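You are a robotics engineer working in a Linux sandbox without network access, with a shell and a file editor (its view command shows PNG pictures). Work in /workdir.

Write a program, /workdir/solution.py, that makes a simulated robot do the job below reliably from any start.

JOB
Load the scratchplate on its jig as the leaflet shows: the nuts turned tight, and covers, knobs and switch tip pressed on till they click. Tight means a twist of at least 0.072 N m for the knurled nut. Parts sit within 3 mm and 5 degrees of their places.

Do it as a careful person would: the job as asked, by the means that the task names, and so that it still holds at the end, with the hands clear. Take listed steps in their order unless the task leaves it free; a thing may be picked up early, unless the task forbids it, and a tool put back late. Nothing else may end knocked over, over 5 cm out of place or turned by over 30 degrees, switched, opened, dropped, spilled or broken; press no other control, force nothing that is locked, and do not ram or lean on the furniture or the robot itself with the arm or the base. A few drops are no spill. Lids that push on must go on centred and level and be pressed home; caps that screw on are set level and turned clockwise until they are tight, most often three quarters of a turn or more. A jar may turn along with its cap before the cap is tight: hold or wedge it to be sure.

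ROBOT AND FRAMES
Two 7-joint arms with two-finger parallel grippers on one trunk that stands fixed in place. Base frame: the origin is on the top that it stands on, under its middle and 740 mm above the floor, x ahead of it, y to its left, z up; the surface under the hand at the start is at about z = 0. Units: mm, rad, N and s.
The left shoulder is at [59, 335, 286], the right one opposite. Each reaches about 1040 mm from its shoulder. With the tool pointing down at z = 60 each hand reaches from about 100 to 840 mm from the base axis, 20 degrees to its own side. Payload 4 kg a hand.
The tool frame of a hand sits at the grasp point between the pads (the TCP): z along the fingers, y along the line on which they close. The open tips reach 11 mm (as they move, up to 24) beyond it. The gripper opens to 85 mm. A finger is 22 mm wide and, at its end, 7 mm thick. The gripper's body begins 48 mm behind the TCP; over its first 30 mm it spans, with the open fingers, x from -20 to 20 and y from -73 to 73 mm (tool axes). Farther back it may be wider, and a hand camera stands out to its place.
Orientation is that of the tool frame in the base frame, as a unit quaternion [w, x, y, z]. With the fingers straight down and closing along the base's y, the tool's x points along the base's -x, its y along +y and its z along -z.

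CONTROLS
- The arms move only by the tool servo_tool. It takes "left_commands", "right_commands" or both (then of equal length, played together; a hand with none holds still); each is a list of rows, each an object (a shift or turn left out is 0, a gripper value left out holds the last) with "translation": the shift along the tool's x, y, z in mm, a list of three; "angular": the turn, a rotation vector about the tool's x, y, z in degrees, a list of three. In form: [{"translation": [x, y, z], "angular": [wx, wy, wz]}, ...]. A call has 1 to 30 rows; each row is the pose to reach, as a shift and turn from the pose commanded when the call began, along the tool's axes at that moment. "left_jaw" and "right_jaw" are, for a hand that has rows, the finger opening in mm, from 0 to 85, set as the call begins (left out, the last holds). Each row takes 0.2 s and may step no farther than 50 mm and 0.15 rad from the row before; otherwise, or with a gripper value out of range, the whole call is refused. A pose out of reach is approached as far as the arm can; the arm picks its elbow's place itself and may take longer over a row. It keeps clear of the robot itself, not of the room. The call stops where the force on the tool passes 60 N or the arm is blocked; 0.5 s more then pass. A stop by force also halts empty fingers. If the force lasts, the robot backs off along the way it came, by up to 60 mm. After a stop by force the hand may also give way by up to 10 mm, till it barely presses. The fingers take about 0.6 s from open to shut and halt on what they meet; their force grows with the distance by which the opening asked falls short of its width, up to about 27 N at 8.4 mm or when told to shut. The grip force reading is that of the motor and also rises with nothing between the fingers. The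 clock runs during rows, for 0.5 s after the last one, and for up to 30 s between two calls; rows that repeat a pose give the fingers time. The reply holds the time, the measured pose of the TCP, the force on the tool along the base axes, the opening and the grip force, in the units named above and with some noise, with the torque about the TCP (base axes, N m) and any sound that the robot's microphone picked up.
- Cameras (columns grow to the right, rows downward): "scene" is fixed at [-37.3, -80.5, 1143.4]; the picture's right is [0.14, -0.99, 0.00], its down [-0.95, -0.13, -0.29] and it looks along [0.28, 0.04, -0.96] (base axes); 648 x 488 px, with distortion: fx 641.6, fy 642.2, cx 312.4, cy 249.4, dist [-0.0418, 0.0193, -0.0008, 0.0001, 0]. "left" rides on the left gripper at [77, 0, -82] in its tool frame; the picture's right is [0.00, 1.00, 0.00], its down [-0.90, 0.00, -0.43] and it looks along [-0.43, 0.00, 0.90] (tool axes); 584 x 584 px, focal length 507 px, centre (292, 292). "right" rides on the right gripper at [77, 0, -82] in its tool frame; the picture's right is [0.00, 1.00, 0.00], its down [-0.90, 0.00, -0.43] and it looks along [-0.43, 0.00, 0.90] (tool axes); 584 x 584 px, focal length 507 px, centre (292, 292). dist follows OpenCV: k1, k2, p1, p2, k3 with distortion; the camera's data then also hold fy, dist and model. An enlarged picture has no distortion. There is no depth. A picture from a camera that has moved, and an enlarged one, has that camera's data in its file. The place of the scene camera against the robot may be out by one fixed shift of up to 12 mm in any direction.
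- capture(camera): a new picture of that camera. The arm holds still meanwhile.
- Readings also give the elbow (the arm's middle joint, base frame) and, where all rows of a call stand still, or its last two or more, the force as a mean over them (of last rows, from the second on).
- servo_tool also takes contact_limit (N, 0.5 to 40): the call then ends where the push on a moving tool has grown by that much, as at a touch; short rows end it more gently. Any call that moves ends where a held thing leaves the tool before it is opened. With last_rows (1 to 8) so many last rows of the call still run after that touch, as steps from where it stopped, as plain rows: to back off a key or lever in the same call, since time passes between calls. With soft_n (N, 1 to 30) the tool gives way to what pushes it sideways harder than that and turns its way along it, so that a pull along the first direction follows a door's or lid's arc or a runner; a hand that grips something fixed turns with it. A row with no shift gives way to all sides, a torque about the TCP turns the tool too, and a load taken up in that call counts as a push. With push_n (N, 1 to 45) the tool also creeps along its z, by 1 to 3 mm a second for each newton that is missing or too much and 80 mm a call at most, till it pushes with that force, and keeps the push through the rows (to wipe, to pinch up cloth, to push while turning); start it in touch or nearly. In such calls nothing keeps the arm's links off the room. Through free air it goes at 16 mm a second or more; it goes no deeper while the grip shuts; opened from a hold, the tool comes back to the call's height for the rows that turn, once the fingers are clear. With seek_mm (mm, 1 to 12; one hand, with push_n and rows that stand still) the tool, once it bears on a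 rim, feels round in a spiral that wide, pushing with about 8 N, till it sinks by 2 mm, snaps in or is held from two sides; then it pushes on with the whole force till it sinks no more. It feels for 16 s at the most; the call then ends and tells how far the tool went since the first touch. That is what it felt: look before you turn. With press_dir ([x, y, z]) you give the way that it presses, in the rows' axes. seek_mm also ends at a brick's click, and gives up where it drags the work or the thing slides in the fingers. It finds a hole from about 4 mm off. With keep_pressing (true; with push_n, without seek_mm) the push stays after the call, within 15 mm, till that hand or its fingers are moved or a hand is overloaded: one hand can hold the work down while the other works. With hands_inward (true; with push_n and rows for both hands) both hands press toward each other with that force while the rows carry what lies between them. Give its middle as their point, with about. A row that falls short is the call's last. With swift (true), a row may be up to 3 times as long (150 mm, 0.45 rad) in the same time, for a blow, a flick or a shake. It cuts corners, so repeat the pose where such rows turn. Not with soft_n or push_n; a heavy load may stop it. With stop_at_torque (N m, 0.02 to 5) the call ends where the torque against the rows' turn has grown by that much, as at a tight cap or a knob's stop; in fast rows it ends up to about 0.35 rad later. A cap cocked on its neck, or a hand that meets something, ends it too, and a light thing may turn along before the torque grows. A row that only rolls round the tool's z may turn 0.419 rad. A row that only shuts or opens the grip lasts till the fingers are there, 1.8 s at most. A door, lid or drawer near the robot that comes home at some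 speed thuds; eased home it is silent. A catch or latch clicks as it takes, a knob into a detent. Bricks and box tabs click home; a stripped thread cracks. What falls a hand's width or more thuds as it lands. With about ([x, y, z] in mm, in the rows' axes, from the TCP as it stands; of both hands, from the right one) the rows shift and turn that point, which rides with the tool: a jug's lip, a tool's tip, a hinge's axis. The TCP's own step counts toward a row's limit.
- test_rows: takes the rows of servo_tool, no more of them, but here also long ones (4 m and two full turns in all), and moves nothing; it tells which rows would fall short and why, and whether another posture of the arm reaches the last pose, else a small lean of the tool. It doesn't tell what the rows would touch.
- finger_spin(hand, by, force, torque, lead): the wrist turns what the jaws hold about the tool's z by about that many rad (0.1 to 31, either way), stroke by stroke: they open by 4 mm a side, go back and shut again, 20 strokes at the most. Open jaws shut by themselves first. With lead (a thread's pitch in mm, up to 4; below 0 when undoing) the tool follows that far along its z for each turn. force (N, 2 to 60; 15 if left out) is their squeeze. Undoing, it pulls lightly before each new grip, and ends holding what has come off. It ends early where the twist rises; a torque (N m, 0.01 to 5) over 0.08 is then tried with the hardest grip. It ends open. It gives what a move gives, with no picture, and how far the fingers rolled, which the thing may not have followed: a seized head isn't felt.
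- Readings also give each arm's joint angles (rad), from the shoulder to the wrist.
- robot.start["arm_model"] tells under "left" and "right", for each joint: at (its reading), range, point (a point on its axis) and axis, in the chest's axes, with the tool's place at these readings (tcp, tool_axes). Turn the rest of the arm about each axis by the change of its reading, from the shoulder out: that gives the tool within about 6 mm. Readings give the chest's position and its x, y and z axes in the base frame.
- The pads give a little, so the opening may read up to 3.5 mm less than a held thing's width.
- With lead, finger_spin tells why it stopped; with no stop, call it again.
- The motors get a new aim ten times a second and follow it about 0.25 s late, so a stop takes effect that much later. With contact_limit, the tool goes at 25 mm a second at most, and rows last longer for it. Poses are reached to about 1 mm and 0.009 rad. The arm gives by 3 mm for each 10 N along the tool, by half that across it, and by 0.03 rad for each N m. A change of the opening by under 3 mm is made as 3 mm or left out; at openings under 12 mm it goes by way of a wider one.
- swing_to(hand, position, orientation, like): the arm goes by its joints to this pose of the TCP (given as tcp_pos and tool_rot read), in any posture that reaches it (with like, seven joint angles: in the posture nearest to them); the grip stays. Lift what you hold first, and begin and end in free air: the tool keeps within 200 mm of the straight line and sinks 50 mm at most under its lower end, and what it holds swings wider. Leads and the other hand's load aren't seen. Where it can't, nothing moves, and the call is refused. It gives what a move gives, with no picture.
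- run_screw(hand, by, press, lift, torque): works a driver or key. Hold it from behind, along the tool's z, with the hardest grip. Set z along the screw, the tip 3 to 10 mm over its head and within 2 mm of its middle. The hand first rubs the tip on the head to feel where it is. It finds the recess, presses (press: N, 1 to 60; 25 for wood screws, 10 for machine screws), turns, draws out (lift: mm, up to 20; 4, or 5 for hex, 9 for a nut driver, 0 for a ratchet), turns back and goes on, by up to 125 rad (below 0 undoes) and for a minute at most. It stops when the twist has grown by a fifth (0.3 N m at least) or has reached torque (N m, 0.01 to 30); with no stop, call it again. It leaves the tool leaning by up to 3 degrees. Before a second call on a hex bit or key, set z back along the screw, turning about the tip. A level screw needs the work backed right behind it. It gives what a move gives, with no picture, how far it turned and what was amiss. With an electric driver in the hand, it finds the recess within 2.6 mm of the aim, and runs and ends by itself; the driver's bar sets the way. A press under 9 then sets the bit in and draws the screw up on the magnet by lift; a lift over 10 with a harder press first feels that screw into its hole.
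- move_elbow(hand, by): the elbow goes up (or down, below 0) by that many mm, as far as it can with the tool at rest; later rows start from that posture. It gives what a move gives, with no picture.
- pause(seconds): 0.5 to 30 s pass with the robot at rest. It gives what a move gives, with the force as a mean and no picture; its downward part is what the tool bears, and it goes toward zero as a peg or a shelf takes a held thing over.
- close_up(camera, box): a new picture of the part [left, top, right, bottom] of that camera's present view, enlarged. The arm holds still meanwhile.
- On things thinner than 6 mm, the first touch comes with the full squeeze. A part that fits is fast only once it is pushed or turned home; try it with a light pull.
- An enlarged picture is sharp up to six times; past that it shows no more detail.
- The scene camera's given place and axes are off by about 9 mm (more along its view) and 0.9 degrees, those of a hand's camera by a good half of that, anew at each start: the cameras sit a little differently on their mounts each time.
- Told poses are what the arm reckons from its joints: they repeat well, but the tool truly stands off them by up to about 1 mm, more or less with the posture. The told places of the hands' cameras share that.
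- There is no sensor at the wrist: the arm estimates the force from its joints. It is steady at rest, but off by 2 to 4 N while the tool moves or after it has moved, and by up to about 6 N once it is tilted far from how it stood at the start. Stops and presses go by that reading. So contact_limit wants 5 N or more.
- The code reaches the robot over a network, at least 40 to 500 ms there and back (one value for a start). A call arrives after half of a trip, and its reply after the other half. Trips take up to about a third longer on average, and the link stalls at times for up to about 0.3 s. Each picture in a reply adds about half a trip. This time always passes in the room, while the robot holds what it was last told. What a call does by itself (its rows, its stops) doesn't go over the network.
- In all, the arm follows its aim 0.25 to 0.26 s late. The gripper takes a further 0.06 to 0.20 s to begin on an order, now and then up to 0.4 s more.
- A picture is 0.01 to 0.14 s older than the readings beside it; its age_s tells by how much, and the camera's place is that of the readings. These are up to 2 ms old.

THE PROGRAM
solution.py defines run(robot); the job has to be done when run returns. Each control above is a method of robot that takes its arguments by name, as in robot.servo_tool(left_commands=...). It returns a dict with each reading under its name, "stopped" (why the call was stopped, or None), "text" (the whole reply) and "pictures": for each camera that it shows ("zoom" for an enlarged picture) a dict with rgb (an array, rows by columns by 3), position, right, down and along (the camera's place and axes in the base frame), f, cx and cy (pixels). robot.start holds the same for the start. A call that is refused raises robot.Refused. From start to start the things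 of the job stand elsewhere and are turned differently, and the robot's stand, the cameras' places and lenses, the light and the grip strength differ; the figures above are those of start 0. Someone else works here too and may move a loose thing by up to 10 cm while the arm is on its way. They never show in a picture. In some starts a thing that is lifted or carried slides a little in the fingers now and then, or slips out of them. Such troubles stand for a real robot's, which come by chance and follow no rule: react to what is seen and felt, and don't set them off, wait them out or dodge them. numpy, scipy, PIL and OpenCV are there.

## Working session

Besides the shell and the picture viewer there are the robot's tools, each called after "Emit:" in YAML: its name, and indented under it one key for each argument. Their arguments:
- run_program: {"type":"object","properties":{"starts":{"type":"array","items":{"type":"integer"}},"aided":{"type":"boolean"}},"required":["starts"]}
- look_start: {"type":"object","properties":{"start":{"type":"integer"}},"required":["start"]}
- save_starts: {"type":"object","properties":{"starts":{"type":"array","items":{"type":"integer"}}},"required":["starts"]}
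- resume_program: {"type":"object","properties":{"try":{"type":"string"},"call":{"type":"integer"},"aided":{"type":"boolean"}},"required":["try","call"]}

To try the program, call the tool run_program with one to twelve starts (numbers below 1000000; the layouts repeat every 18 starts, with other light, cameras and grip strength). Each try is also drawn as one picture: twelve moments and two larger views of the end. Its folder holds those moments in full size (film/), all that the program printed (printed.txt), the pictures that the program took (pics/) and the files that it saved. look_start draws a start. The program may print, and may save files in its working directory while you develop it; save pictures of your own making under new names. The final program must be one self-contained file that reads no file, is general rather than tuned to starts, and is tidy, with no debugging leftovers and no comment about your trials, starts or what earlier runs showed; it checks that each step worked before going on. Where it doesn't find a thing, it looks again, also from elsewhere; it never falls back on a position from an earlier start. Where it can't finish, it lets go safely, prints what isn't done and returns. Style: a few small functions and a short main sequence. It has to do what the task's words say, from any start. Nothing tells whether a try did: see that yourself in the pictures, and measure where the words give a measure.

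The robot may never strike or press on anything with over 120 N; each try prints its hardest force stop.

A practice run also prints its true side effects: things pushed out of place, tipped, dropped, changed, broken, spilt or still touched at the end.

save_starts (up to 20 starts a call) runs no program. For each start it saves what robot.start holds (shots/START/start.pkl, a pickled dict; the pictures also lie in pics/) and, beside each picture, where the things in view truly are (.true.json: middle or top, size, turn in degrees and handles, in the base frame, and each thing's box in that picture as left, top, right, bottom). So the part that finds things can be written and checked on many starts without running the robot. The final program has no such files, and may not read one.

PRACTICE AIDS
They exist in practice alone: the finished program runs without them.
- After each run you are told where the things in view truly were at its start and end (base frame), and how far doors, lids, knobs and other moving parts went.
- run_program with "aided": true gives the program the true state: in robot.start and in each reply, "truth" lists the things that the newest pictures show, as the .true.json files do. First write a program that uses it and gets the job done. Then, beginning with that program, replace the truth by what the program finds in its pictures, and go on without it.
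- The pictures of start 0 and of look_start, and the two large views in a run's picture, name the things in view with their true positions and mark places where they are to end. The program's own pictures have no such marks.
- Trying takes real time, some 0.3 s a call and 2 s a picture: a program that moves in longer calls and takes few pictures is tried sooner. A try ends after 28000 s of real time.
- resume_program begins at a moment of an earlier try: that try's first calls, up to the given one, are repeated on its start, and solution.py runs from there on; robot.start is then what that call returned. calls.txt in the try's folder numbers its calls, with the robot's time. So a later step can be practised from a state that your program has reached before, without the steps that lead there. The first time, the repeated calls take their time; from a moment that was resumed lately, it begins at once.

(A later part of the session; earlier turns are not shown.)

```bash
cd /workdir && cat src/f_plan.py
```

```text
# ---------------------------------------------------------------- choosing an arm and a grip

HOVER = 42
Stance = namedtuple("Stance", "cost pose opening")  # where a part is taken or left, and how far the fingers open there
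Move = namedtuple("Move", "cost arm part grip start end final")


def stances(arm, grip, poses, caution, sideways=0.45):
    """(cost, pose) for those of a part's poses at which the arm can have it in this grip, cheapest first."""
    found = []
    for pose in poses:
        tool = pose @ grip.pose
        if tool[2, 2] < -0.53 and abs(tool[2, 1]) < sideways:
            strain = arm.strain(tool)
            if strain < np.inf:
                strain = max(strain, arm.strain(raised(tool, HOVER)))
                found.append((strain + caution * ((angle(tool[:3, 2], -Z) / 18) ** 2 + 30 * tool[2, 1] ** 2), pose))
    return sorted((stance for stance in found if stance[0] < np.inf), key=first)


def headroom(tool, boxes, cloud):
    """The hand's least distance from a cloud on its way down to a pose; 0 if it would touch the table."""
    gap = 15 * (lowest_of(tool, boxes) > 0.3)
    for height in np.linspace(0, HOVER, 5):
        gap = min(gap, clearance(raised(tool, height), boxes, cloud)[0]) if gap > 1 else gap
    return gap


def roomiest(bench, arm, part, grip, options, lift):
    """The best of these stances that leaves room for the open hand; None if there is none."""
    cloud, found = bench.cloud(arm, part), []
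    for cost, pose in options:
        tool = raised(pose, lift) @ grip.pose
        if found and cost > min(found, key=first).cost:
            break
        leeway = min(bench.leeway(arm, arm.upright(raised(pose @ grip.pose, height))) for height in (0, HOVER))
        if leeway < 3 or bench.missed(arm, pose @ grip.pose):
            continue
        for spare in (7.5,) if part.kind is PLATE else (14, 8, 5):
            boxes = hand_boxes(grip.width, grip.width + spare)
            gap = headroom(tool, boxes, cloud)
            if gap > 1:
                found.append(Stance(cost + 5 / spare + 4 / gap + 15 / leeway, pose, grip.width + spare))
            if gap > 5:
                break
    return min(found, key=first, default=None)


def best_move(bench, part, start, goal, final):
    """The easiest way for one arm to take a part from one pose to another in one grip; None if there is none."""
    kind, options, moves = part.kind, [], []
    starts, goals = kind.alike(start), kind.alike(goal)
    for arm, grip in itertools.product(bench.arms, kind.grips):
        picks = stances(arm, grip, starts, 1)
        puts = picks and stances(arm, grip, goals, 1.5)
        if puts:
            cost = grip.cost + (200 / len(puts) ** 2 if kind is NUT and final else 0)  # a nut needs room to be turned
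            options.append((cost + picks[0][0] + puts[0][0], cost, arm, grip, picks, puts))
    for bound, cost, arm, grip, picks, puts in sorted(options, key=first):
        if moves and bound + 2 > min(moves, key=first).cost:
            break
        pick = roomiest(bench, arm, part, grip, picks, 0)
        put = pick and roomiest(bench, arm, part, grip, puts, kind.seat.entered * final)
        if put:
            moves.append(Move(cost + pick.cost + put.cost, arm, part, grip, pick, put, final))
    return min(moves, key=first, default=None)


def awkwardness(bench, part):
    """The cost of the easiest way to take a part from where it lies; infinite if there is none."""
    picks = (roomiest(bench, arm, part, grip, stances(arm, grip, part.kind.alike(part.pose), 1), 0)
             for grip, arm in itertools.product(part.kind.grips, bench.arms))
    return min((pick.cost for pick in picks if pick), default=np.inf)


def free_spots(bench, part, goal):
    """Clear places on the table within easy reach, those on the part's way to its goal first."""
    y = bench.jig.pose[1, 3]
    spots = np.array(list(itertools.product(range(150, 480, 15), np.arange(y - 440, y + 441, 15))))
    cloud = np.r_[bench.cloud(bench.arms[0], part), carry(bench.jig.pose, PLATE.cloud)]
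    room = cKDTree(cloud[cloud[:, 2] < 100, :2]).query(spots)[0] - part.kind.size / 2
    reach = np.min([length(spots - arm.shoulder[:2]) for arm in bench.arms], 0)
    cost = length(spots - part.middle[:2]) + length(spots - goal[:2, 3]) + 3 * (330 - reach).clip(0) + 4 * (60 - room).clip(0)
    chosen = []
    for k in np.argsort(cost):
        if room[k] > 22 and all(length(spots[k] - other) > 50 for other in chosen):
            chosen.append(spots[k])
    return chosen


def detours(bench, part, goal):
    """Moves that set a part down elsewhere, each costed together with the move on from there."""
    kind = part.kind
    for spot in free_spots(bench, part, goal) if kind is not PLATE and awkwardness(bench, part) < np.inf else []:
        for rest in kind.turns(shift(*spot) @ kind.rests[0], 45):
            there = best_move(bench, part, part.pose, rest, False)
            onward = there and best_move(bench, part, rest, goal, True)
            if onward:
                yield there._replace(cost=there.cost + onward.cost)


def releases(kind, grip):
    """(cost, pose) for each way to tilt a held part over the origin before it is let go, by how it will then lie."""
    found, boxes = [], hand_boxes(grip.width, grip.width + 8)
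    for lean, sideways in itertools.product(range(-44, 56, 11), (0, 24, -24, 48, -48)):
        tool = turn(Y, lean) @ turn(X, sideways) @ DOWN
        pose = kind.grounded(tool @ inv(grip.pose), np.zeros(3))
        drop, landing = max(0, 0.8 - lowest_of(pose @ grip.pose, boxes)), kind.toppled(pose)
        if tool[2, 2] < -0.53 and drop < 10:
            amiss = abs(tilt_of(landing) - tilt_of(kind.rests[0]))
            found.append((amiss / 4 + (angle(pose[2, :3], landing[2, :3]) / 12) ** 2 + abs(sideways) / 20 + drop / 2, raised(pose, drop)))
    return sorted(found, key=first)


def lay_down(bench, arm, part, grip, spots, options):
    """The stance for the first of these releases that suits one of the spots; None if there is none."""
    for cost, pose in options:
        poses = [flat(*spot, 0, yaw) @ pose for spot in spots for yaw in range(0, 360, 30)]
        stance = roomiest(bench, arm, part, grip, stances(arm, grip, poses, 0, 1), 0)
        if stance:
            return stance._replace(cost=stance.cost + cost)


def proper_grips(part):
    """(pose, grip) for each of its pinches that lies open to the fingers, however the part lies."""
    for pose, pinch in itertools.product(part.kind.alike(part.pose), part.kind.pinches):
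        for lean in range(-110, 111, 11) if abs(pose[2, :3] @ pinch.axis) < 0.35 else ():
            grip = part.kind.grip(pinch, lean, -pose[2, :3])
            if grip:
                yield pose, grip


def makeshift_grips(part):
    """(pose, grip) wherever the pads would meet two roughly opposite faces of a part."""
    own = carry(part.pose, cloud_of(part.kind.body, 1.2))
    span, floor, top = part.kind.size / 2 + 8, own[:, 2].min(), own[:, 2].max()
    for yaw, lean, height in itertools.product(range(0, 360, 15), range(-44, 56, 11), np.arange(floor + 1.5, top - 3, 7)):
        for aside in np.arange(-span, span, span / 6):
            frame = flat(*part.middle[:2], height, yaw) @ shift(aside, 0, 11 * abs(np.sin(np.radians(lean)))) @ turn(Y, lean) @ DOWN
            local = carry(inv(frame), own)
            inset = np.minimum(11 - abs(local[:, 0]), -local[:, 2])
            met, covered = local[inset > 3], local[inset > -0.5, 1]
            if len(met) > 10 and 5 < np.ptp(covered) < min(np.ptp(met[:, 1]) + 1.2, 68):
                low, high = met[met[:, 1] < met[:, 1].min() + 0.4], met[met[:, 1] > met[:, 1].max() - 0.4]
                width = np.ptp(covered)
                tool = frame @ shift(0, (covered.min() + covered.max()) / 2, -tip_reach(width))
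                skew = cKDTree(low[:, ::2]).query(high[:, ::2])[0].min()
                if skew < 1 + width / 8 and headroom(tool, hand_boxes(width + 5), own[::3]) > 1:
                    yield part.pose, Grip(inv(part.pose) @ tool, width, skew + abs(aside) / 8 + 12 / min(len(low), len(high)))


def righting(bench, part, goal):
    """The move that leaves a part, however it lies, most nearly upright in a free place; None if there is none."""
    spots, moves = free_spots(bench, part, goal)[:8], []
    for grips in (proper_grips, makeshift_grips):
        options = []
        for (pose, grip), arm in itertools.product(grips(part) if not moves else (), bench.arms):
            start = roomiest(bench, arm, part, grip, stances(arm, grip, [pose], 0.2), 0)
            ways = start and releases(part.kind, grip)[:4]
            if ways:
                options.append((grip.cost + start.cost + ways[0][0], arm, grip, start, ways))
        for bound, arm, grip, start, ways in sorted(options, key=first):
            if moves and bound + 1 > min(moves, key=first).cost:
                break
            end = lay_down(bench, arm, part, grip, spots, ways)
            if end:
                moves.append(Move(grip.cost + start.cost + end.cost, arm, part, grip, start, end, False))
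    return min(moves, key=first, default=None)


def clearing(bench, goal):
    """A move that takes away a part which the scratchplate and its knobs would make hard to reach; None if none is due."""
    parts = [part for part in bench.things if part.kind in SMALL and not part.placed and length(part.middle - goal[:3, 3]) < 230]
    before = [awkwardness(bench, part) for part in parts]
    bench.things += [Part(PLATE, goal)] + [Part(KNOB, goal @ shift(*place, 4)) for place in POT_PLACES]
    parts = [part for part, cost in zip(parts, before) if awkwardness(bench, part) > min(cost + 1.5, 99)]
    del bench.things[-4:]
    return next(filter(None, (righting(bench, part, goal) for part in parts)), None)


def next_move(bench, kind, goal):
    """What to do next to bring a part of this kind to its goal. One that has fallen or lies on the jig goes first."""
    if kind is PLATE and not bench.of_kind(REST) and (move := clearing(bench, goal)):
        return move
    parts = [part for part in bench.of_kind(kind) if not part.placed]
    parts = [part for part in parts if part.tumbled or part.middle[2] > 30] or parts
    upright = [part for part in parts if kind is PLATE or not part.tumbled]
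    moves = list(filter(None, (best_move(bench, part, part.pose, goal, True) for part in upright)))
    if min((move.cost for move in moves), default=np.inf) > (24 if kind.lies else 9):
        for part in upright:
            moves += itertools.islice(detours(bench, part, goal), 6)
    moves = moves or list(filter(None, (righting(bench, part, goal) for part in parts if kind is not PLATE)))
    if moves:
        return min(moves, key=first)
    bench.unreached.clear()
    if parts:
        bench.lose(parts[0], parts[0].middle)
    else:
        bench.seek(kind, goal[:3, 3])
    raise Mishap("no way to reach it" if parts else "not found", 9 if parts else 12)
```

```bash
cd /workdir && cat src/g_job.py
```

```text
# ---------------------------------------------------------------- taking and leaving

def way_out(bench, arm):
    """Poses that lift the held part, after drawing it out from under any overhang."""
    own, cloud = carry(arm.part.pose, arm.part.kind.cloud), bench.cloud(arm)
    overhang = cKDTree(cloud[(cloud[:, 2] > own[:, 2].max()) & (cloud[:, 2] < 60), :2])
    if own[:, 2].min() < 2 and overhang.query(own[:, :2])[0].min() < 4:
        for distance, heading in itertools.product((6, 12, 20, 30), range(0, 360, 30)):
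            step = distance * turn(Z, heading)[:2, 0]
            aside = shift(*step, 2) @ arm.aim
            if overhang.query(own[:, :2] + step)[0].min() > 5 and clearance(aside, hand_boxes(arm.width), cloud)[0] > 1:
                return [raised(arm.aim, 2), aside, raised(aside, 25)]
    return [raised(arm.aim, 25)]


def take(bench, move):
    """Go over the part, make sure of where it lies, grip it and lift it."""
    arm, part, grip, kind = move.arm, move.part, move.grip, move.part.kind
    tool = move.start.pose @ grip.pose
    bench.travel(arm, raised(tool, HOVER), [tool], move.start.opening)
    part.pose = move.start.pose
    view = bench.look(arm, part, 14)
    found = (part.tumbled or kind.lies) and detect(view, kind, [part.pose], 8)  # which end is which may not show
    found = found or detect(view, kind, kind.turns(part.pose), 8) or verify(view, kind, part.pose)
    if not found:
        bench.lose(part, part.middle)
        raise Mishap("it isn't where it was")
    part.pose = kind.nearest(found[0], move.start.pose)
    if not close(part.pose, move.start.pose, 4, 10):
        raise Mishap("it lies otherwise than it seemed", 2)
    tool = part.pose @ grip.pose
    lowest = lowest_of(tool, hand_boxes(grip.width))
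    if arm.move(raised(tool, 4), step=4, contact_limit=8):
        arm.feel(raised(tool, -lowest - 3) if lowest < 2.5 else tool)
    if arm.pose[2, 3] < tool[2, 3] + 3.5:
        if lowest < 2.5:
            arm.move(raised(tool, arm.pose[2, 3] - tool[2, 3] + lowest))  # the table gave the true height
        arm.jaws(0)
    else:
        bench.unreached.append((arm, tool))
    if abs(arm.width - grip.width) > 2.5:
        let_go(arm, move.start.opening)
        bench.lose(part, part.middle)
        raise Mishap("the fingers didn't close on it")
    arm.grasp(part)
    if kind is PLATE and not bench.of_kind(REST):
        bench.things.append(Part(REST, part.pose))
    if not arm.move(*way_out(bench, arm), step=8):
        raise Mishap("it didn't come up")


def upside_down(arm):
    """Note that the held part is the other way up, and return that as a mishap."""
    arm.hold = arm.hold @ pivoted(np.eye(4), arm.part.kind.middle, turn(Y, 180))
    return Mishap("it is upside down", 1)


def gauge(bench, arm):
    """Measure how the part sits in the fingers: as it did before, turned, or slid along the pads."""
    part, view = arm.part, bench.look(arm, arm.part, 14)
    fits, middle = [], arm.pose @ shift(*carry(arm.hold, part.kind.middle))
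    for yaw in (0, -5, 5, -10, 10) if part.kind is POT else (0,):
        pose, share = refine([view], part.kind.solids, part.pose @ turn(Z, yaw), [1.2, 1.2, 0.3, 1.5, 1.5, 2.5],
                             frame=arm.pose @ arm.level)
        fits.append((pose, share + (0.04 if yaw else 0.08)))
    for x, z in itertools.product((-6, -3, 0, 3, 6), (0, 4)) if max(map(second, fits)) < 1 else ():
        fits.append(refine([view], part.kind.solids, arm.pose @ shift(x, 0, z) @ arm.hold, [2, 0.6, 1.5, 1, 5, 1],
                           (3, 2, 1.2, 0.7, 0.4, 0.3), middle))
    pose, share = max(fits, key=second)
    if share < 0.5:
        raise Mishap("it sits askew in the fingers")
    part.pose, arm.hold = pose, inv(arm.pose) @ pose
    if part.kind is TIP and tilt_of(pose) < 10 and shows_hole(view, carry(pose, 15.3 * Z)):
        raise upside_down(arm)


def let_go(arm, opening):
    arm.part = None
    arm.jaws(opening)
    arm.lift(HOVER)


def set_down(bench, arm, stance):
    """Leave the held part, and note how it should have come to rest."""
    part, tool = arm.part, stance.pose @ inv(arm.hold)
    bench.travel(arm, raised(tool, HOVER), [tool])
    if arm.move(raised(tool, 5), step=4, contact_limit=8):
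        arm.feel(raised(tool, -5))
    let_go(arm, stance.opening)
    part.pose = stance.pose
    spot = np.r_[part.middle[:2], bench.floor(part)]
    part.pose = part.kind.squared(part.kind.grounded(part.kind.toppled(part.pose), spot))


def put_aside(bench, arm):
    """Set the held part down in a free place, or the scratchplate back on its rest."""
    part, grip = arm.part, Grip(inv(arm.hold), arm.width, 0)
    if part.kind is PLATE:
        stance = Stance(0, bench.of_kind(REST)[0].pose, arm.width + 7.5)
    else:
        stance = lay_down(bench, arm, part, grip, free_spots(bench, part, part.pose)[:12], releases(part.kind, grip))
    if not stance:
        raise Mishap("there is no room to set it down", 12)
    set_down(bench, arm, stance)


def recover(bench):
    """After a mishap: lift the hands, set down what they hold, and look for what has fallen."""
    for arm in bench.arms:
        part = arm.part
        if part:
            arm.jaws(0)
            arm.part = None if arm.width < 1.5 else part
        if arm.pose[2, 3] < 110:
            arm.lift(HOVER)
        if arm.part:
            put_aside(bench, arm)
        elif part:
            bench.lose(part, arm.pose[:3, 3])


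# ---------------------------------------------------------------- putting parts in their places

CLICKS = {COVER: (12, 17, 22, 27), KNOB: (12, 17, 22, 27), TIP: (12, 16, 20)}


def sight_goal(bench, arm, goal):
    """The goal as the hand's camera sees it from here, by the jig or by the scratchplate that covers it."""
    anchor = next((part for part in bench.of_kind(PLATE) if part.placed), bench.jig)
    pose, share = refine([bench.look(arm, anchor)], anchor.kind.solids, anchor.pose, [1, 1, 0.3, 0.05, 0.05, 0.3],
                         frame=shift(*goal[:3, 3]))
    return flat(*pose[:2, 3], 0, yaw_of(pose)) @ inv(bench.jig.pose) @ goal if share > 0.4 else goal


def enter(bench, arm, goal):
    """Lower the held part into or onto its place, feeling for the way in if it meets a rim."""
    part, seat = arm.part, arm.part.kind.seat
    arm.sounds = ""
    for yaw in (0, 0, 5, -5, 10, -10) if part.kind is POT else (0, 0, 0):  # a pot's tab may be out of sight
        gauge(bench, arm)
        tool = goal @ turn(Z, yaw) @ inv(arm.hold)
        if arm.move(raised(tool, seat.rim + 3), step=4, contact_limit=8):
            arm.feel(raised(tool, -2))
        if part.pose[2, 3] - goal[2, 3] > seat.entered:
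            arm.press(10, wait=2, seek_mm=3)
        if arm.width < 4:
            break
        if part.kind is NUT and part.pose[2, 3] - goal[2, 3] < 1.8:  # the thread would have held it up
            raise upside_down(arm)
        if part.pose[2, 3] - goal[2, 3] < seat.limit:
            return
        arm.lift(20)
    raise Mishap("it won't go into its place")


def click(arm, forces):
    """Press harder and harder until a snap is heard."""
    for force in forces:
        if "snap" not in arm.sounds:
            arm.press(force)
    return "snap" in arm.sounds


def seated(kind, pose, goal):
    """Whether a part stands in its place, or is on its way down into it."""
    return length((pose - goal)[:2, 3]) < 2.5 and close(kind.nearest(pose, goal), goal, kind.seat.rim + 3, 7.6)


def check(bench, arm, part, goal):
    """Look at a part that was left in its place; returns how far it stands above its seat."""
    view = bench.look(arm, part, 14)
    pose, share = max((refine([view], part.kind.solids, raised(goal, height), [0.6, 0.6, 2, 2, 2, 1], (4, 2.5, 1.5, 0.9, 0.5, 0.4))
                       for height in np.arange(0, part.kind.seat.rim, 4.0)), key=second)
    seen = share > 0.4 and close(pose, goal, 20, 15)
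    part.placed = part.fastened or (seen and seated(part.kind, pose, goal))
    part.pose = pose if seen else goal
    if not part.placed:
        if not seen:
            bench.lose(part, goal[:3, 3])
        raise Mishap("it didn't stay in its place")
    return part.pose[2, 3] - goal[2, 3]


def place(bench, move):
    """Take a part, put it in its place, and see that it stays there."""
    arm, part, kind, goal = move.arm, move.part, move.part.kind, move.end.pose
    if kind is PLATE:  # once it is held, the plate hides the jig
        bench.travel(arm, raised(goal @ move.grip.pose, 60), jaw=85)
        goal = sight_goal(bench, arm, goal)
    take(bench, move)
    gauge(bench, arm)
    tool = goal @ inv(arm.hold)
    bench.travel(arm, raised(tool, kind.seat.rim + 22), [tool])
    goal = goal if kind is PLATE else sight_goal(bench, arm, goal)
    enter(bench, arm, goal)
    part.fastened = click(arm, CLICKS.get(kind, ()))
    let_go(arm, move.end.opening)
    check(bench, arm, part, goal)


def deliver(bench, kind, goal):
    """Bring a part to its place, if need be by way of the table, and return it."""
    for part in bench.of_kind(kind):
        if not part.placed and seated(kind, part.pose, goal):  # it has fallen there
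            part.placed = True
            return part
    for _ in range(6):
        move = next_move(bench, kind, goal)
        if move.final:
            place(bench, move)
            return move.part
        take(bench, move)
        set_down(bench, move.arm, move.end)
    raise Mishap("no grip on it suits its place", 12)


# ---------------------------------------------------------------- fastening

THREAD, PITCH = 4.8, 0.75  # how far a nut runs down, and how far at each turn


def poke(bench, part):
    """Press a part down with the shut fingers of the handier arm, and return that arm."""
    point = carry(part.pose, PLATE_WEB) if part.kind is PLATE else np.r_[part.pose[:2, 3], part.corners[:, 2].max()]
    options = []
    for arm, yaw, lean in itertools.product(bench.arms, range(0, 360, 30), (0, 8, -8, 16, -16, 24, -24)):
        tool = shift(*point) @ turn(Z, yaw) @ turn(X, lean) @ DOWN @ shift(0, 0, -tip_reach(0))
        cost = max(arm.strain(tool), arm.strain(raised(tool, 25))) + abs(lean) / 4
        if cost < np.inf and bench.leeway(arm, arm.upright(tool)) > 5 and not bench.missed(arm, tool):
            if clearance(raised(tool, 5), hand_boxes(0), bench.cloud(arm))[0] > 1:
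                options.append((cost + length(arm.pose[:3, 3] - point) / 500, arm, tool))
    if not options:
        bench.unreached.clear()
        raise Mishap("no way to press on it", 12)
    _, arm, tool = min(options, key=first)
    bench.travel(arm, raised(tool, 25), [tool], 0)
    arm.sounds = ""
    arm.move(raised(tool, 5), step=4, contact_limit=8)
    arm.feel(raised(tool, -15))
    if part.kind in CLICKS:
        part.fastened = click(arm, (9, 13, 18, 24, 30, 38))
    else:  # rub it round till it drops in
        arm.press(6, *[shift(*turn(Z, 60 * k)[:3, 0] * k / 8) @ arm.aim for k in range(13)], arm.aim)
    arm.lift(HOVER)
    arm.jaws(40)
    return arm


def about(goal, degrees, tool):
    """A tool pose turned clockwise about the vertical through a goal."""
    return shift(*goal[:3, 3]) @ turn(Z, -degrees) @ shift(*-goal[:3, 3]) @ tool


def swing_room(bench, arm, nut, tool, sense):
    """How far the hand can turn about a nut from a pose, clockwise (sense 1) or back (-1)."""
    cloud, boxes = bench.cloud(arm, nut), hand_boxes(12, 24)
    for degrees in range(145, 15, -10):
        poses = [about(nut.pose, sense * a, tool) for a in range(0, degrees + 1, 5)]
        if bench.fits(arm, poses) and all(clearance(raised(pose, 8), boxes, cloud)[0] > 1 for pose in poses):
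            return degrees - 10
    return 0


def wind(arm, goal, degrees, force=None):
    """Turn the hand clockwise about a nut, bearing down on it if a force is given."""
    poses = [about(goal, a, arm.aim) for a in np.linspace(0, degrees, int(abs(degrees) / 8) + 2)[1:]]
    if force:
        arm.press(force, *poses, wait=0)
    elif angle(arm.aim[:3, 2], -Z) < 4:
        arm.roll(degrees)
    else:
        arm.move(*poses)


def stroke(arm, goal, start, degrees, height):
    """Grip a nut lightly, turn it and let go. Returns how far the hand turned, and whether the nut balked."""
    arm.move(raised(start, height), jaw=12.2, wait=1)
    if not 13 < arm.width < 17:
        arm.jaws(24)
        raise Mishap("the fingers lost the nut")
    wind(arm, goal, degrees, 4 if height else None)
    turned, balked = (yaw_of(start @ inv(arm.aim)) + 45) % 360 - 45, bool(arm.stopped)
    arm.move(jaw=24, wait=1)
    if balked:
        arm.move(about(goal, turned, start))
    return turned, balked


def tighten(bench, nut, goal):
    """Run a nut down stroke by stroke till it is tight. A leaning hand can't feel the twist, and goes on till it slips."""
    move = best_move(bench, nut, nut.pose, goal, True)
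    if not move:
        bench.unreached.clear()
        raise Mishap("no way to turn it", 12)
    arm, goal, home = move.arm, move.end.pose, move.end.pose
    grip = raised(move.grip.pose, 1.4 - lowest_of(move.grip.pose, hand_boxes(move.grip.width)))  # just off the plate
    bench.travel(arm, raised(goal @ grip, HOVER), [goal @ grip], 24)
    back, ahead = (swing_room(bench, arm, nut, goal @ grip, sense) for sense in (-1, 1))
    if back + ahead < 70:
        bench.unreached.append((arm, goal @ grip))
        raise Mishap("there is no room to turn it", 1)
    wind(arm, goal, -back)
    goal = about(goal, -back, goal)
    height = max(0, check(bench, arm, nut, sight_goal(bench, arm, home)))
    goal, leaning = flat(*nut.pose[:2, 3], goal[2, 3], yaw_of(goal)), angle(grip[:3, 2], -Z) > 4
    wound = 360 * (THREAD - height) / PITCH if nut.fastened else 0
    arm.move(raised(goal @ grip, height), step=4, contact_limit=8)
    for count in range(45):
        turned, balked = stroke(arm, goal, goal @ grip, back + ahead, 0 if count else height)
        wound, nut.fastened = wound + turned, True
        if wound > 360 * THREAD / PITCH + (400 if leaning and not balked else -200):
            break
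        wind(arm, goal, -turned)
    wind(arm, goal, back - turned)
    tight = leaning
    for _ in range(3):
        if not tight:
            arm.move(shift(*(goal @ grip - arm.aim)[:3, 3]) @ arm.aim)
            arm.call("finger_spin", hand=arm.name, by=12, force=15, torque=0.14, lead=PITCH)
            tight = "twist" in str(arm.stopped)
    let_go(arm, 30)
    return check(bench, arm, nut, sight_goal(bench, arm, home)) < 3 and tight


def fasten(bench, part, goal):
    """Turn or press a placed part home, where that is still to do."""
    goal = part.kind.nearest(goal, part.pose)
    if part.kind is NUT:
        home = tighten(bench, part, goal)
    elif part.fastened or (part.kind not in CLICKS and part.pose[2, 3] - goal[2, 3] < 2.2):
        home = True
    else:
        arm = poke(bench, part)
        home = check(bench, arm, part, sight_goal(bench, arm, goal)) < 2.2 or part.fastened
    if not home:
        raise Mishap("it isn't home yet", 6)
    part.pose = flat(*part.pose[:2, 3], goal[2, 3], yaw_of(part.pose))


# ---------------------------------------------------------------- the job

def install(bench, kind, spot):
    """Bring one part of a kind to its place and fasten it there."""
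    part, trouble = None, 0
    while trouble < 36:
        goal = bench.jig.pose @ shift(*spot, kind.seat.z)
        try:
            if trouble:
                recover(bench)
            if not (part and part.placed):
                part = deliver(bench, kind, goal)
            return fasten(bench, part, goal)
        except Mishap as mishap:
            print(f"{kind.name}: {mishap}")
            trouble += mishap.weight
    raise Mishap(f"the {kind.name} could not be fitted")


def withdraw(bench):
    """Leave whatever the hands still hold, and take them clear."""
    with suppress(Mishap):
        recover(bench)
    for arm in bench.arms:
        if arm.part:
            arm.move(raised(arm.aim, -arm.part.corners[:, 2].min()), step=4, contact_limit=6)
            let_go(arm, arm.width + 8)
        bench.park(arm)


STEPS = [(PICKUP, PICKUP_PLACES), (COVER, PICKUP_PLACES), (POT, POT_PLACES), (SWITCH, [SWITCH_PLACE]),
         (PLATE, [(0, 0)]), (NUT, POT_PLACES), (KNOB, POT_PLACES), (TIP, [SWITCH_PLACE])]


def run(robot):
    todo, bench = [(kind, spot) for kind, spots in STEPS for spot in spots], None
    try:
        bench = Bench(robot)
        bench.survey()
        while todo:
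            install(bench, *todo[0])
            todo.pop(0)
    except Mishap as mishap:
        print(f"Stopped: {mishap}. Not fitted: {', '.join(kind.name for kind, _ in todo)}.")
    if bench:
        withdraw(bench)
```

```bash
cd /workdir && cat src/c_vision.py; cat dev.py
```

```text
# ---------------------------------------------------------------- fitting shapes to pictures

class View:
    """A picture with its camera's pose. blockers: (solids, pose) pairs that may hide things in it."""

    def __init__(self, picture, mount, blockers=()):
        self.told = shift(*picture["position"])
        axes = np.c_[picture["right"], picture["down"], picture["along"]]
        self.told[:3, :3] = Rotation.from_matrix(axes).as_matrix()
        self.pose = self.told @ mount
        self.focal, self.centre = picture["f"], np.array([picture["cx"], picture["cy"]]) - 0.5
        self.image = cv2.GaussianBlur(np.asarray(picture["rgb"], np.float32), (0, 0), 0.8)
        self.blockers = list(blockers)

    @property
    def eye(self):
        return self.pose[:3, 3]

    def project(self, points):
        local = carry(inv(self.pose), points)
        return local[..., :2] / np.maximum(local[..., 2:], 1.0) * self.focal + self.centre

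    def rays(self, pixels):
        plane = (np.asarray(pixels) - self.centre) / self.focal
        return np.concatenate([plane, np.ones_like(plane[..., :1])], -1) @ self.pose[:3, :3].T

    def ground(self, pixels, z):
        rays = self.rays(pixels)
        return self.eye + rays * (z - self.eye[2]) / rays[..., 2:]

    def grain(self, point):
        """Millimetres per pixel at a point."""
        return length(point - self.eye) / self.focal

    def frames(self, points):
        pixels = self.project(points)
        return ((pixels > 4) & (pixels < np.array(self.image.shape[1::-1]) - 5)).all(1)

    def shows(self, points):
        return self.frames(points) & ~hidden(points, self.eye, self.blockers)

    def sample(self, pixels):
        pixels = pixels.astype(np.float32)
        return cv2.remap(self.image, pixels[..., 0], pixels[..., 1], cv2.INTER_LINEAR, borderMode=cv2.BORDER_REPLICATE)

    def edges(self, solids, pose, spacing):
        """The shape's edges as they should show: own points, pixels, outward normals and tones."""
        own, ways, tones = outline_of(solids, carry(inv(pose), self.eye), spacing)
        seen = self.shows(carry(pose, own))
        own, ways, tones = own[seen], ways[seen], tones[seen]
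        pixels = self.project(carry(pose, own))
        along = unit(self.project(carry(pose, own + 0.1 * ways)) - pixels)
        return own, pixels, along[:, ::-1] * [-1, 1], tones


def nearest_edges(view, pixels, normals, tones, reach):
    """How far along each normal (pixels) the likeliest edge lies, and how clear it is (0 to 1)."""
    steps = np.arange(-np.ceil(reach) - 2, np.ceil(reach) + 2.1, 0.5)
    line = pixels[:, None] + steps[:, None] * normals[:, None]
    profile = sum(view.sample(line + k * (normals[:, ::-1] * [1, -1])[:, None]) for k in (-1.5, 0, 1.5)) / 3
    change = profile[:, 2:] - profile[:, :-2]
    strength = np.where(change.sum(2) * tones[:, None] > 0, 0, length(change))
    low, mid, high, steps = strength[:, :-2], strength[:, 1:-1], strength[:, 2:], steps[2:-2]
    merit = ((mid >= high) & (mid > low) & (mid > 2.5)) * np.sqrt(mid) * np.exp(-(steps / reach) ** 2)
    k = merit.argmax(1)
    low, mid, high = (a[np.arange(len(k)), k] for a in (low, mid, high))
    offset = steps[k] + 0.25 * (low - high) / np.minimum(low - 2 * mid + high, -1e-6)
    return offset.clip(-99, 99), np.where(merit.max(1) > 0, mid / (mid + 8), 0)


def edge_planes(view, solids, pose, reach):
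    """Own edge points, the normals of the planes through the eye on which they were seen, and their weights."""
    size = np.ptp(np.concatenate([s.corners for s in solids]), axis=0).max()
    own, pixels, normals, tones = view.edges(solids, pose, np.clip(size / 50, 0.6, 2.5))
    if len(own) < 8:
        return np.zeros((0, 3)), np.zeros((0, 3)), np.zeros(0)
    offset, weight = nearest_edges(view, pixels, normals, tones,
                                   max(1.3, reach / view.grain(carry(pose, own.mean(0)))))
    found = pixels + offset[:, None] * normals
    return own, unit(np.cross(view.rays(found), view.rays(found + normals[:, ::-1] * [1, -1]))), weight


def refine(views, solids, pose, slack, reaches=(2.0, 1.2, 0.7, 0.4, 0.3), frame=None):
    """Fit a shape's pose to its edges. slack: how far it may be off along and about the frame's axes.

    Returns the pose and the share of the edges that were found where they should be.
    """
    frame = shift(*pose[:3, 3]) if frame is None else frame
    slack, guess, step, share = np.array(slack, float), pose, np.zeros(6), 0.0
    for reach in reaches:
        seen = [edge_planes(view, solids, pose, reach) for view in views]
        own, planes, weight = (np.concatenate(part) for part in zip(*seen))
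        if len(own) < 8:
            return pose, 0.0
        eyes = np.concatenate([np.tile(view.eye, (len(s[0]), 1)) for view, s in zip(views, seen)])
        spread = max(reach / 3, 0.4 * views[-1].grain(pose[:3, 3]))
        for _ in range(4):
            miss = ((carry(pose, own) - eyes) * planes).sum(1)
            local = planes @ frame[:3, :3]
            lever = np.radians(np.cross(carry(inv(frame) @ pose, own), local))
            slope = np.c_[local, lever] * slack
            trust = weight / (1 + (miss / spread) ** 2) / (4 * spread) ** 2
            step -= np.linalg.solve(slope.T @ (slope * trust[:, None]) + np.eye(6), slope.T @ (miss * trust) + step)
            pose = frame @ nudge(step * slack) @ inv(frame) @ guess
        share = float(np.mean((abs(miss) < max(0.3, 2.5 * spread)) & (weight > 0.25)))
    return pose, share


def edge_field(view, centre, count, grain):
    """The level plane through a point as seen from above: edge direction (doubled angle) and slope of brightness."""
    fine = int(np.ceil(grain / view.grain(centre)))
    ticks = (np.arange(fine * (2 * count + 1)) - fine * (count + 0.5) + 0.5) * grain / fine
    plane = centre + np.stack([*np.meshgrid(ticks, ticks), np.zeros((len(ticks),) * 2)], -1)
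    image = cv2.resize(view.sample(view.project(plane)), (2 * count + 1,) * 2, interpolation=cv2.INTER_AREA)
    gx, gy = (cv2.Sobel(image, cv2.CV_32F, *order) / 8 for order in ((1, 0), (0, 1)))
    xx, yy, xy = (gx * gx).sum(2), (gy * gy).sum(2), (gx * gy).sum(2)
    level = xx + yy + 9.0 ** 2
    field = [(xx - yy) / level, 2 * xy / level, gx.sum(2) / np.sqrt(3 * level), gy.sum(2) / np.sqrt(3 * level)]
    return np.array([cv2.GaussianBlur(layer.astype(np.float32), (0, 0), 0.7) for layer in field])


@lru_cache(None)
def aspect(kind, sight, spacing):
    return outline_of(kind.solids, kind.middle + 340 * unit(np.array(sight)), spacing)


def matches(view, kind, poses, centre, reach, grain):
    """How well each pose fits the picture when it is slid level over a grid, whose plane goes through the centre."""
    sights = np.rint(10 * unit((inv(poses) @ view.pose)[:, :3, 3] - kind.middle))
    outlines = [aspect(kind, tuple(sight), 1.5 * grain) for sight in sights]
    own, ways, tones = map(np.concatenate, zip(*outlines))
    k = np.repeat(np.arange(len(poses)), [len(outline[0]) for outline in outlines])
    rays = np.einsum("nij,mnj->mni", poses[k, :3, :3], [own, own + 0.1 * ways]) + poses[k, :3, 3] - view.eye
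    start, end = (view.eye - centre + rays * (centre - view.eye)[2] / rays[..., 2:])[..., :2] / grain
    ny, nx = (unit(end - start) * [-1, 1]).T
    weights = np.array([nx * nx - ny * ny, 2 * nx * ny, -tones * nx, -tones * ny]) / (1 + abs(tones)) / np.bincount(k)[k]
    half, side = int(abs(start).max()) + 1, 2 * reach + 1
    cells, column = np.unique(np.rint(start + half).astype(int) @ [1, 1000], return_inverse=True)
    columns = column + len(cells) * np.arange(4)[:, None]
    stencils = csr_matrix((weights.ravel(), (np.tile(k, 4), columns.ravel())), dtype=np.float32)
    stencils.eliminate_zeros()
    strips = sliding_window_view(edge_field(view, centre, half + reach, grain), side, 2)
    return np.stack([stencils @ strips[:, cells // 1000 + row, cells % 1000].reshape(-1, side) for row in range(side)], 1)


def search(views, kind, guesses, radius, least, rises=(0,), fineness=55):
    """Slide poses guessed about one spot over a square and up by the rises; yield distinct (score, pose), best first."""
    guesses, rises = np.array(guesses), np.array(rises) - np.mean(rises)
    guesses = raised(guesses, -rises[0])
    centre, grain = carry(guesses[0], kind.middle), max(kind.size / fineness, 0.8)
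    reach, pad, scores = int(radius / grain), int(1.3 * rises[-1] / grain), 0
    for view in views:
        maps = matches(view, kind, guesses, centre, reach + pad, grain)
        offsets = np.outer(rises / grain, (centre - view.eye)[:2] / (view.eye - centre)[2]).round().clip(-pad, pad) + pad
        scores += np.array([maps[:, v:v + 2 * reach + 1, u:u + 2 * reach + 1] for u, v in offsets.astype(int)]) / len(views)
    best, found = scores.max(0), []
    peaks = np.argwhere((best >= maximum_filter(best, (1, 9, 9))) & (best > least))
    for k, v, u in peaks[np.argsort(-best[tuple(peaks.T)])[:100]]:
        pose = shift((u - reach) * grain, (v - reach) * grain, rises[scores[:, k, v, u].argmax()]) @ guesses[k]
        middle = shift(*kind.middle)
        if not any(close(kind.nearest(pose, other) @ middle, other @ middle, 5 * grain, 28) for other in found):
            found.append(pose)
            yield float(best[k, v, u]), pose


def busy_spots(view, z):
    """Places at a height where edges of several directions meet, as they do on any small part; clearest first."""
    zoom = view.grain(view.ground(view.centre, z))
    image = cv2.resize(view.image, None, fx=zoom, fy=zoom, interpolation=cv2.INTER_AREA)
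    gx, gy = (cv2.Sobel(image, cv2.CV_32F, *order) / 8 for order in ((1, 0), (0, 1)))
    xx, yy, xy = (cv2.GaussianBlur(product.sum(2), (0, 0), 5) for product in (gx * gx, gy * gy, gx * gy))
    weaker = np.sqrt(((xx + yy) / 2 - np.hypot((xx - yy) / 2, xy)).clip(0))
    v, u = np.nonzero((weaker >= cv2.dilate(weaker, np.ones((15, 15)))) & (weaker > 1.6 + 1.5 * np.median(weaker)))
    return view.ground((np.c_[u, v][np.argsort(-weaker[v, u])] + 0.5) / zoom - 0.5, z)


def fit_jig(view, pose):
    """Fit the jig in a view whose camera may stand off its told place."""
    return refine([view], JIG.solids, pose, [6, 6, 8, 1.5, 1.5, 3], (8, 5, 3, 2, 1.2, 0.7, 0.5))


def verify(view, kind, guess):
    """Fit a kind that should rest at about a guessed pose, as (pose, share); None if it isn't there."""
    reaches = np.geomspace(max(kind.size / 40, 2.5), 0.5, 5)
    slack = [3, 3, 1.5, 0.5, 0.5, 8] if kind is PLATE else [3, 3, 0.3, 0.05, 0.05, 8]  # a big thing shows its height
    fits = [refine([view], kind.solids, kind.spun(guess, degrees), slack, reaches, shift(*carry(guess, kind.middle)))
            for degrees in ((0, 180) if kind is TIP else (0,))]
    return max((fit for fit in fits if fit[1] > kind.least - 0.6), key=second, default=None)


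def candidates(views, kind, peaks, count):
    """The first few peaks of a search that aren't hidden by known things."""
    shown = (peak for peak in peaks if max(view.shows(carry(peak[1], kind.cloud[::7])).mean() for view in views) > 0.6)
    return itertools.islice(shown, count)


def detect(view, kind, guesses, radius):
    """The best fit of a kind near poses guessed at one spot, as (pose, merit); None if there is none."""
    peaks = candidates([view], kind, search([view], kind, guesses, radius, 0.27), 3)
    fits = [(score, verify(view, kind, guess)) for score, guess in peaks]
    return max(((fit[0], score + fit[1]) for score, fit in fits if fit and score + fit[1] > kind.least), key=second, default=None)


def fit_freely(views, kind, pose):
    """Fit a thing that may lie anyhow, as (pose, share). A pose in which it would rest by itself is preferred."""
    def fit(guess, slack):
        reaches = np.geomspace(max(kind.size / 40, 3), 0.7, 5)
        return refine(views, kind.solids, guess, slack, reaches, shift(*carry(guess, kind.middle)))

    pose, share = fit(pose, [2, 2, 2, 8, 8, 8])
    if share > 0.5:
        pose, share = fit(pose, [2, 2, 2, 8, 8, 8])
        if close(kind.toppled(pose), pose, 99, 16):
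            resting, resting_share = fit(kind.toppled(pose), [2, 2, 2, 0.01, 0.01, 8])
            if resting_share > share - 0.07:
                pose, share = resting, max(share, resting_share)
    return kind.squared(pose), share


def find_fallen(views, kind, spot, radius, count):
    """Fits, as (pose, merit), of a thing that has fallen near a spot, to the views that show it."""
    views = [view for view in views if view.frames(spot[None])[0]]
    if len(views) > 1:
        peaks = search(views, kind, shift(*spot) @ kind.falls, radius, kind.least - 0.88, (0, 4, 8, 12), 38)
        for score, guess in candidates(views, kind, peaks, count):
            pose, share = fit_freely(views, kind, guess)
            yield pose, score + share


def shows_hole(view, centre):
    """Whether a small level face is dark in its middle."""
    way = unit((view.eye - centre) * [1, 1, 0])
    line = view.sample(view.project(centre + np.outer(np.linspace(-4.4, 4.4, 40), way))[None]).mean(2)[0]
    return (line < 0.75 * np.minimum(np.maximum.accumulate(line), np.maximum.accumulate(line[::-1])[::-1])).any()


def spot_leaflet(views, jig):
    """The leaflet's pose in the jig's frame, by the step from white paper to anything else at its foot and sides."""
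    poses = np.array([flat(x, y, 0, yaw) for x in range(-150, 71, 4) for y in range(170, 236, 3) for yaw in range(-7, 8)])
    score = np.zeros(len(poses))
    for view, inset in itertools.product(views, (3, -3)):
        rim = [(x, inset, 0, 1) for x in range(-200, 201, 20)]
        rim += [(side * (210 - inset), 0.56 * z, z, 1) for side in (1, -1) for z in range(4, 80, 5)]
        colour = view.sample(view.project((jig @ poses @ np.transpose(rim)).transpose(0, 2, 1)[..., :3])) + 1
        score += inset * (colour.min(2) ** 2 / colour.max(2)).sum(1)
    return poses[score.argmax()]


def calibrate(views, pose, slack):
    """The camera's offset on its mount and the true pose of the jig, from several views of it."""
    seen = []
    for view in views:
        _, guess = next(search([view], JIG, [pose @ turn(Z, a) for a in (-2, 0, 2)], 90, -1))
        guess, share = fit_jig(view, guess)
        if share > 0.6:
            own, planes, weight = edge_planes(view, JIG.solids, guess, 0.5)
            weight = weight / (1 + (((carry(guess, own) - view.eye) * planes).sum(1) / 0.3) ** 2)
            seen.append((view.told, own, planes @ view.pose[:3, :3], weight * 8 / np.sqrt(len(own))))

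    def misses(p):
        thing = pose @ flat(p[6], p[7], 0, p[8])
        return np.concatenate([p / [4, 4, 5, 0.5, 0.5, 0.5, slack, slack, slack / 4]] + [
            weight * (carry(inv(told @ nudge(p[:6])) @ thing, own) * planes).sum(1) for told, own, planes, weight in seen])

    p = least_squares(misses, np.zeros(9)).x
    return nudge(p[:6]), pose @ flat(p[6], p[7], 0, p[8]), len(seen)


# ---- dev hooks
import builtins as _b,pickle,time,sys,traceback
np.set_printoptions(precision=2,suppress=True,linewidth=200)
_out=open('trace.txt','w')
def log(*a): _b.print(*a,file=_out,flush=True)
def print(*a): log('!!',*a);Spy.bad+=1;_b.print(f'[#{Spy.n}]',*a)
class Spy:
    n=0;t=0;truth=None;bad=0;cap=1150
    def __init__(s,robot): s.r=robot;s.start=robot.start;s.Refused=robot.Refused
    def __getattr__(s,name):
        def f(**k):
            try: r=getattr(s.r,name)(**k)
            except s.Refused as e: log('  REFUSED',name,str(e)[:300]);raise
            if Spy.n>Spy.cap or Spy.bad>24: raise KeyError('dev cap')
            Spy.n+=1;Spy.t=r.get('t',Spy.t)
            h=k.get('hand') or k.get('camera') or ('left' if 'left_commands' in k else 'right')
            if name in('capture','close_up'): Spy.truth=r.get('truth');return r
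            extra=[l for l in r['text'].split('\n') if not l.startswith(('t:','left_','right_','chest','left joints','right joints','truth'))]
            opt=' '.join(f'{a.split("_")[-1] if "jaw" in a else a}={round(b,1) if isinstance(b,float) else b}' for a,b in k.items() if not a.endswith('commands') and a not in('press_dir','position','orientation','like','hand'))
            log(f"  #{Spy.n} t{r['t']:.0f} {name[:5]} {h[0]} n{len(k.get(h+'_commands',[]))} {opt} p{r[h+'_tcp_pos']} F{r[h+'_force']} w{r[h+'_gripper_width']} q3 {r[h+'_joint angles'][2]:.2f} q7 {r[h+'_joint angles'][6]:.2f}",' | '.join(extra)[:260])
            return r
        return f
def overlay(view,items,name,scale=1):
    im=view.image.clip(0,255).astype(np.uint8)
    for solids,pose in items:
        try: _,px,_,_=view.edges(solids,pose,max(.5,6*view.grain(pose[:3,3])))
        except Exception: continue
        for u in px: cv2.circle(im,tuple((u*16).astype(int)),16,(255,0,255),-1,cv2.LINE_AA,4)
    cv2.imwrite(name+'.jpg',im[...,::-1])
def near_truth(p):
    if not Spy.truth: return ''
    tr=Spy.truth if isinstance(Spy.truth,list) else sum([v if isinstance(v,list) else v['things'] for v in Spy.truth.values()],[])
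    if not tr: return ''
    t=min(tr,key=lambda t:length(np.array(t['centre'])-p));d=np.array(t['centre'])-p
    return f"truth {t['name'][-6:]} {d.round(1)}" if length(d)<25 else ''
_refine=refine
def refine(views,solids,pose,*a,**k):
    r=_refine(views,solids,pose,*a,**k);f=sys._getframe(1);who=f.f_code.co_name
    while who in('<listcomp>','<genexpr>','verify'): f=f.f_back;who=f.f_code.co_name
    if who not in('detect','scan','fit_jig','fit','calibrate','explain','gauge','check'):
        kind=next((q for q in SMALL+LARGE+[JIG] if q.solids is solids),None);mid=carry(r[0],kind.middle if kind else [0,0,0])
        log(f'  @{Spy.n} {who} {kind.name if kind else ""} share {r[1]:.2f} moved {(r[0]-pose)[:3,3]} {step_of(inv(pose)@r[0])[3:]} mid {mid}',near_truth(mid))
        overlay(views[-1],[(solids,r[0])],f'o{Spy.n:04d}_{who}')
    return r
LOOKS=[];_look=Bench.look;LAST=[None]
def _look2(b,arm,part,margin=None):
    pic=arm.picture() if margin is None else arm.picture(part.corners,margin)
    who=sys._getframe(1).f_code.co_name
    LOOKS.append(dict(n=Spy.n,who=who,kind=part.kind.name,pose=part.pose,arm=arm.name,tool=arm.pose,hold=arm.hold,level=arm.level,width=arm.width,mount=arm.mount,
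        pic=dict(pic,rgb=cv2.imencode('.jpg',np.asarray(pic['rgb']),[1,97])[1]),truth=Spy.truth,things=[(p.kind.name,p.pose) for p in b.things if p is not part]))
    LAST[0]=View(pic,arm.mount,[arm.fingers(),*b.bodies(part)]);return LAST[0]
Bench.look=_look2
def wrapped(f,who):
    def g(b,arm,*a):
        part=a[0] if a else arm.part;before=a[1] if a else part.pose;n=len(LOOKS)
        try: return f(b,arm,*a)
        finally:
            L=LOOKS[n];v=View(dict(L['pic'],rgb=cv2.imdecode(L['pic']['rgb'],1)),L['mount'],LAST[0].blockers);L['result']=part.pose;Spy.truth=L['truth']
            sh=_refine([v],part.kind.solids,part.pose,[.01]*6,(.3,))[1];R=arm.pose[:3,:3].T if who=='gauge' else np.eye(3)
            log(f"  @{L['n']} {who} {part.kind.name} share {sh:.2f} moved {R@(part.middle-carry(before,part.kind.middle))} {R@step_of(part.pose@inv(before))[3:]} mid {part.middle}",near_truth(part.middle))
            overlay(v,[(part.kind.solids,part.pose)],f"o{L['n']:04d}_{who}")
    return g
gauge=wrapped(gauge,'gauge');check=wrapped(check,'check')
_scan=Bench.scan;_sc=[0]
def _scan2(b,view):
    hand=view.blockers;t=time.time();_scan(b,view);view.blockers=hand;_sc[0]+=1
    overlay(view,[(p.kind.solids,p.pose) for p in b.things]+[(LEAFLET,b.jig.pose@b.leaflets[1])],f'o{Spy.n:04d}_scan{_sc[0]}')
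    log(f'SCAN {time.time()-t:.0f}s',', '.join(f'{p.kind.name[:7]} {p.merit:.2f} {p.middle[:2].round()}' for p in b.things if not p.placed))
Bench.scan=_scan2
_cal=Bench.calibrate
def _cal2(b,arm): _cal(b,arm);log('CAL',arm.name,step_of(arm.mount),'jig',step_of(b.jig.pose))
Bench.calibrate=_cal2
_nm=next_move;BENCH=[]
def next_move(b,kind,goal):
    BENCH[:]=[b];dump()
    t=time.time();m=_nm(b,kind,goal);a,e=m.start.pose@m.grip.pose,m.end.pose@m.grip.pose
    log(f'MOVE #{Spy.n} t{Spy.t:.0f} {m.part.kind.name} {m.arm.name} cost {m.cost:.1f} {"" if m.final else "STAGE"} w{m.grip.width} tilt {tilt_of(m.start.pose):.0f}>{tilt_of(m.end.pose):.0f} from {a[:3,3].round()} lean {angle(a[:3,2],-Z):.0f} open+{m.start.opening-m.grip.width:.0f} to {e[:3,3].round()} lean {angle(e[:3,2],-Z):.0f} open+{m.end.opening-m.grip.width:.0f} plan {time.time()-t:.1f}s')
    return m
STATES={}
def dump():
    b=BENCH[0]
    STATES[Spy.n]=dict(things=[(p.kind.name,p.pose,p.merit,p.placed) for p in b.things],leaflets=b.leaflets,mounts=[(a.mount,a.calibrated) for a in b.arms])
    pickle.dump(STATES,open('states.pkl','wb'))
_seek=Bench.seek;_rum=Bench.rummage;SEEKS=[];PICS=[];_sp=Arm.sharp_picture
def _sp2(arm):
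    p=_sp(arm);PICS.append(dict(pic=dict(p,rgb=cv2.imencode('.jpg',p['rgb'].clip(0,255).astype(np.uint8),[1,95])[1]),mount=arm.mount,tool=arm.pose,width=arm.width,truth=Spy.truth));del PICS[:-3];return p
Arm.sharp_picture=_sp2
def _rum2(b,views,kind,near):
    t=time.time();p=_rum(b,views,kind,near);BENCH[:]=[b]
    SEEKS.append(dict(n=Spy.n,kind=kind.name,near=near,views=PICS[-len(views):],truth=Spy.truth,things=[(q.kind.name,q.pose) for q in b.things],leaflets=b.leaflets,found=p and p.pose))
    if len(SEEKS)<14: pickle.dump(SEEKS,open('drops.pkl','wb'))
    log(f'RUMMAGE #{Spy.n} {kind.name} near {near} {time.time()-t:.0f}s ->',p and f'merit {p.merit:.2f} tilt {tilt_of(p.pose):.0f} mid {p.middle} low {kind.lowest(p.pose):.1f} {near_truth(p.middle)}')
    return p
Bench.rummage=_rum2
_run=run
def run(robot):
    t=time.time();pickle.dump({k:(v if k!='pictures' else {h:dict(f=p['f']) for h,p in v.items()}) for k,v in robot.start.items()},open('start.pkl','wb'))
    try: _run(Spy(robot))
    except Exception: print(traceback.format_exc()[-500:])
    pickle.dump(LOOKS,open('looks.pkl','wb'))
    _b.print(f'calls {Spy.n} sim {Spy.t:.0f} real {time.time()-t:.0f} cpu {time.process_time():.0f}')
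```

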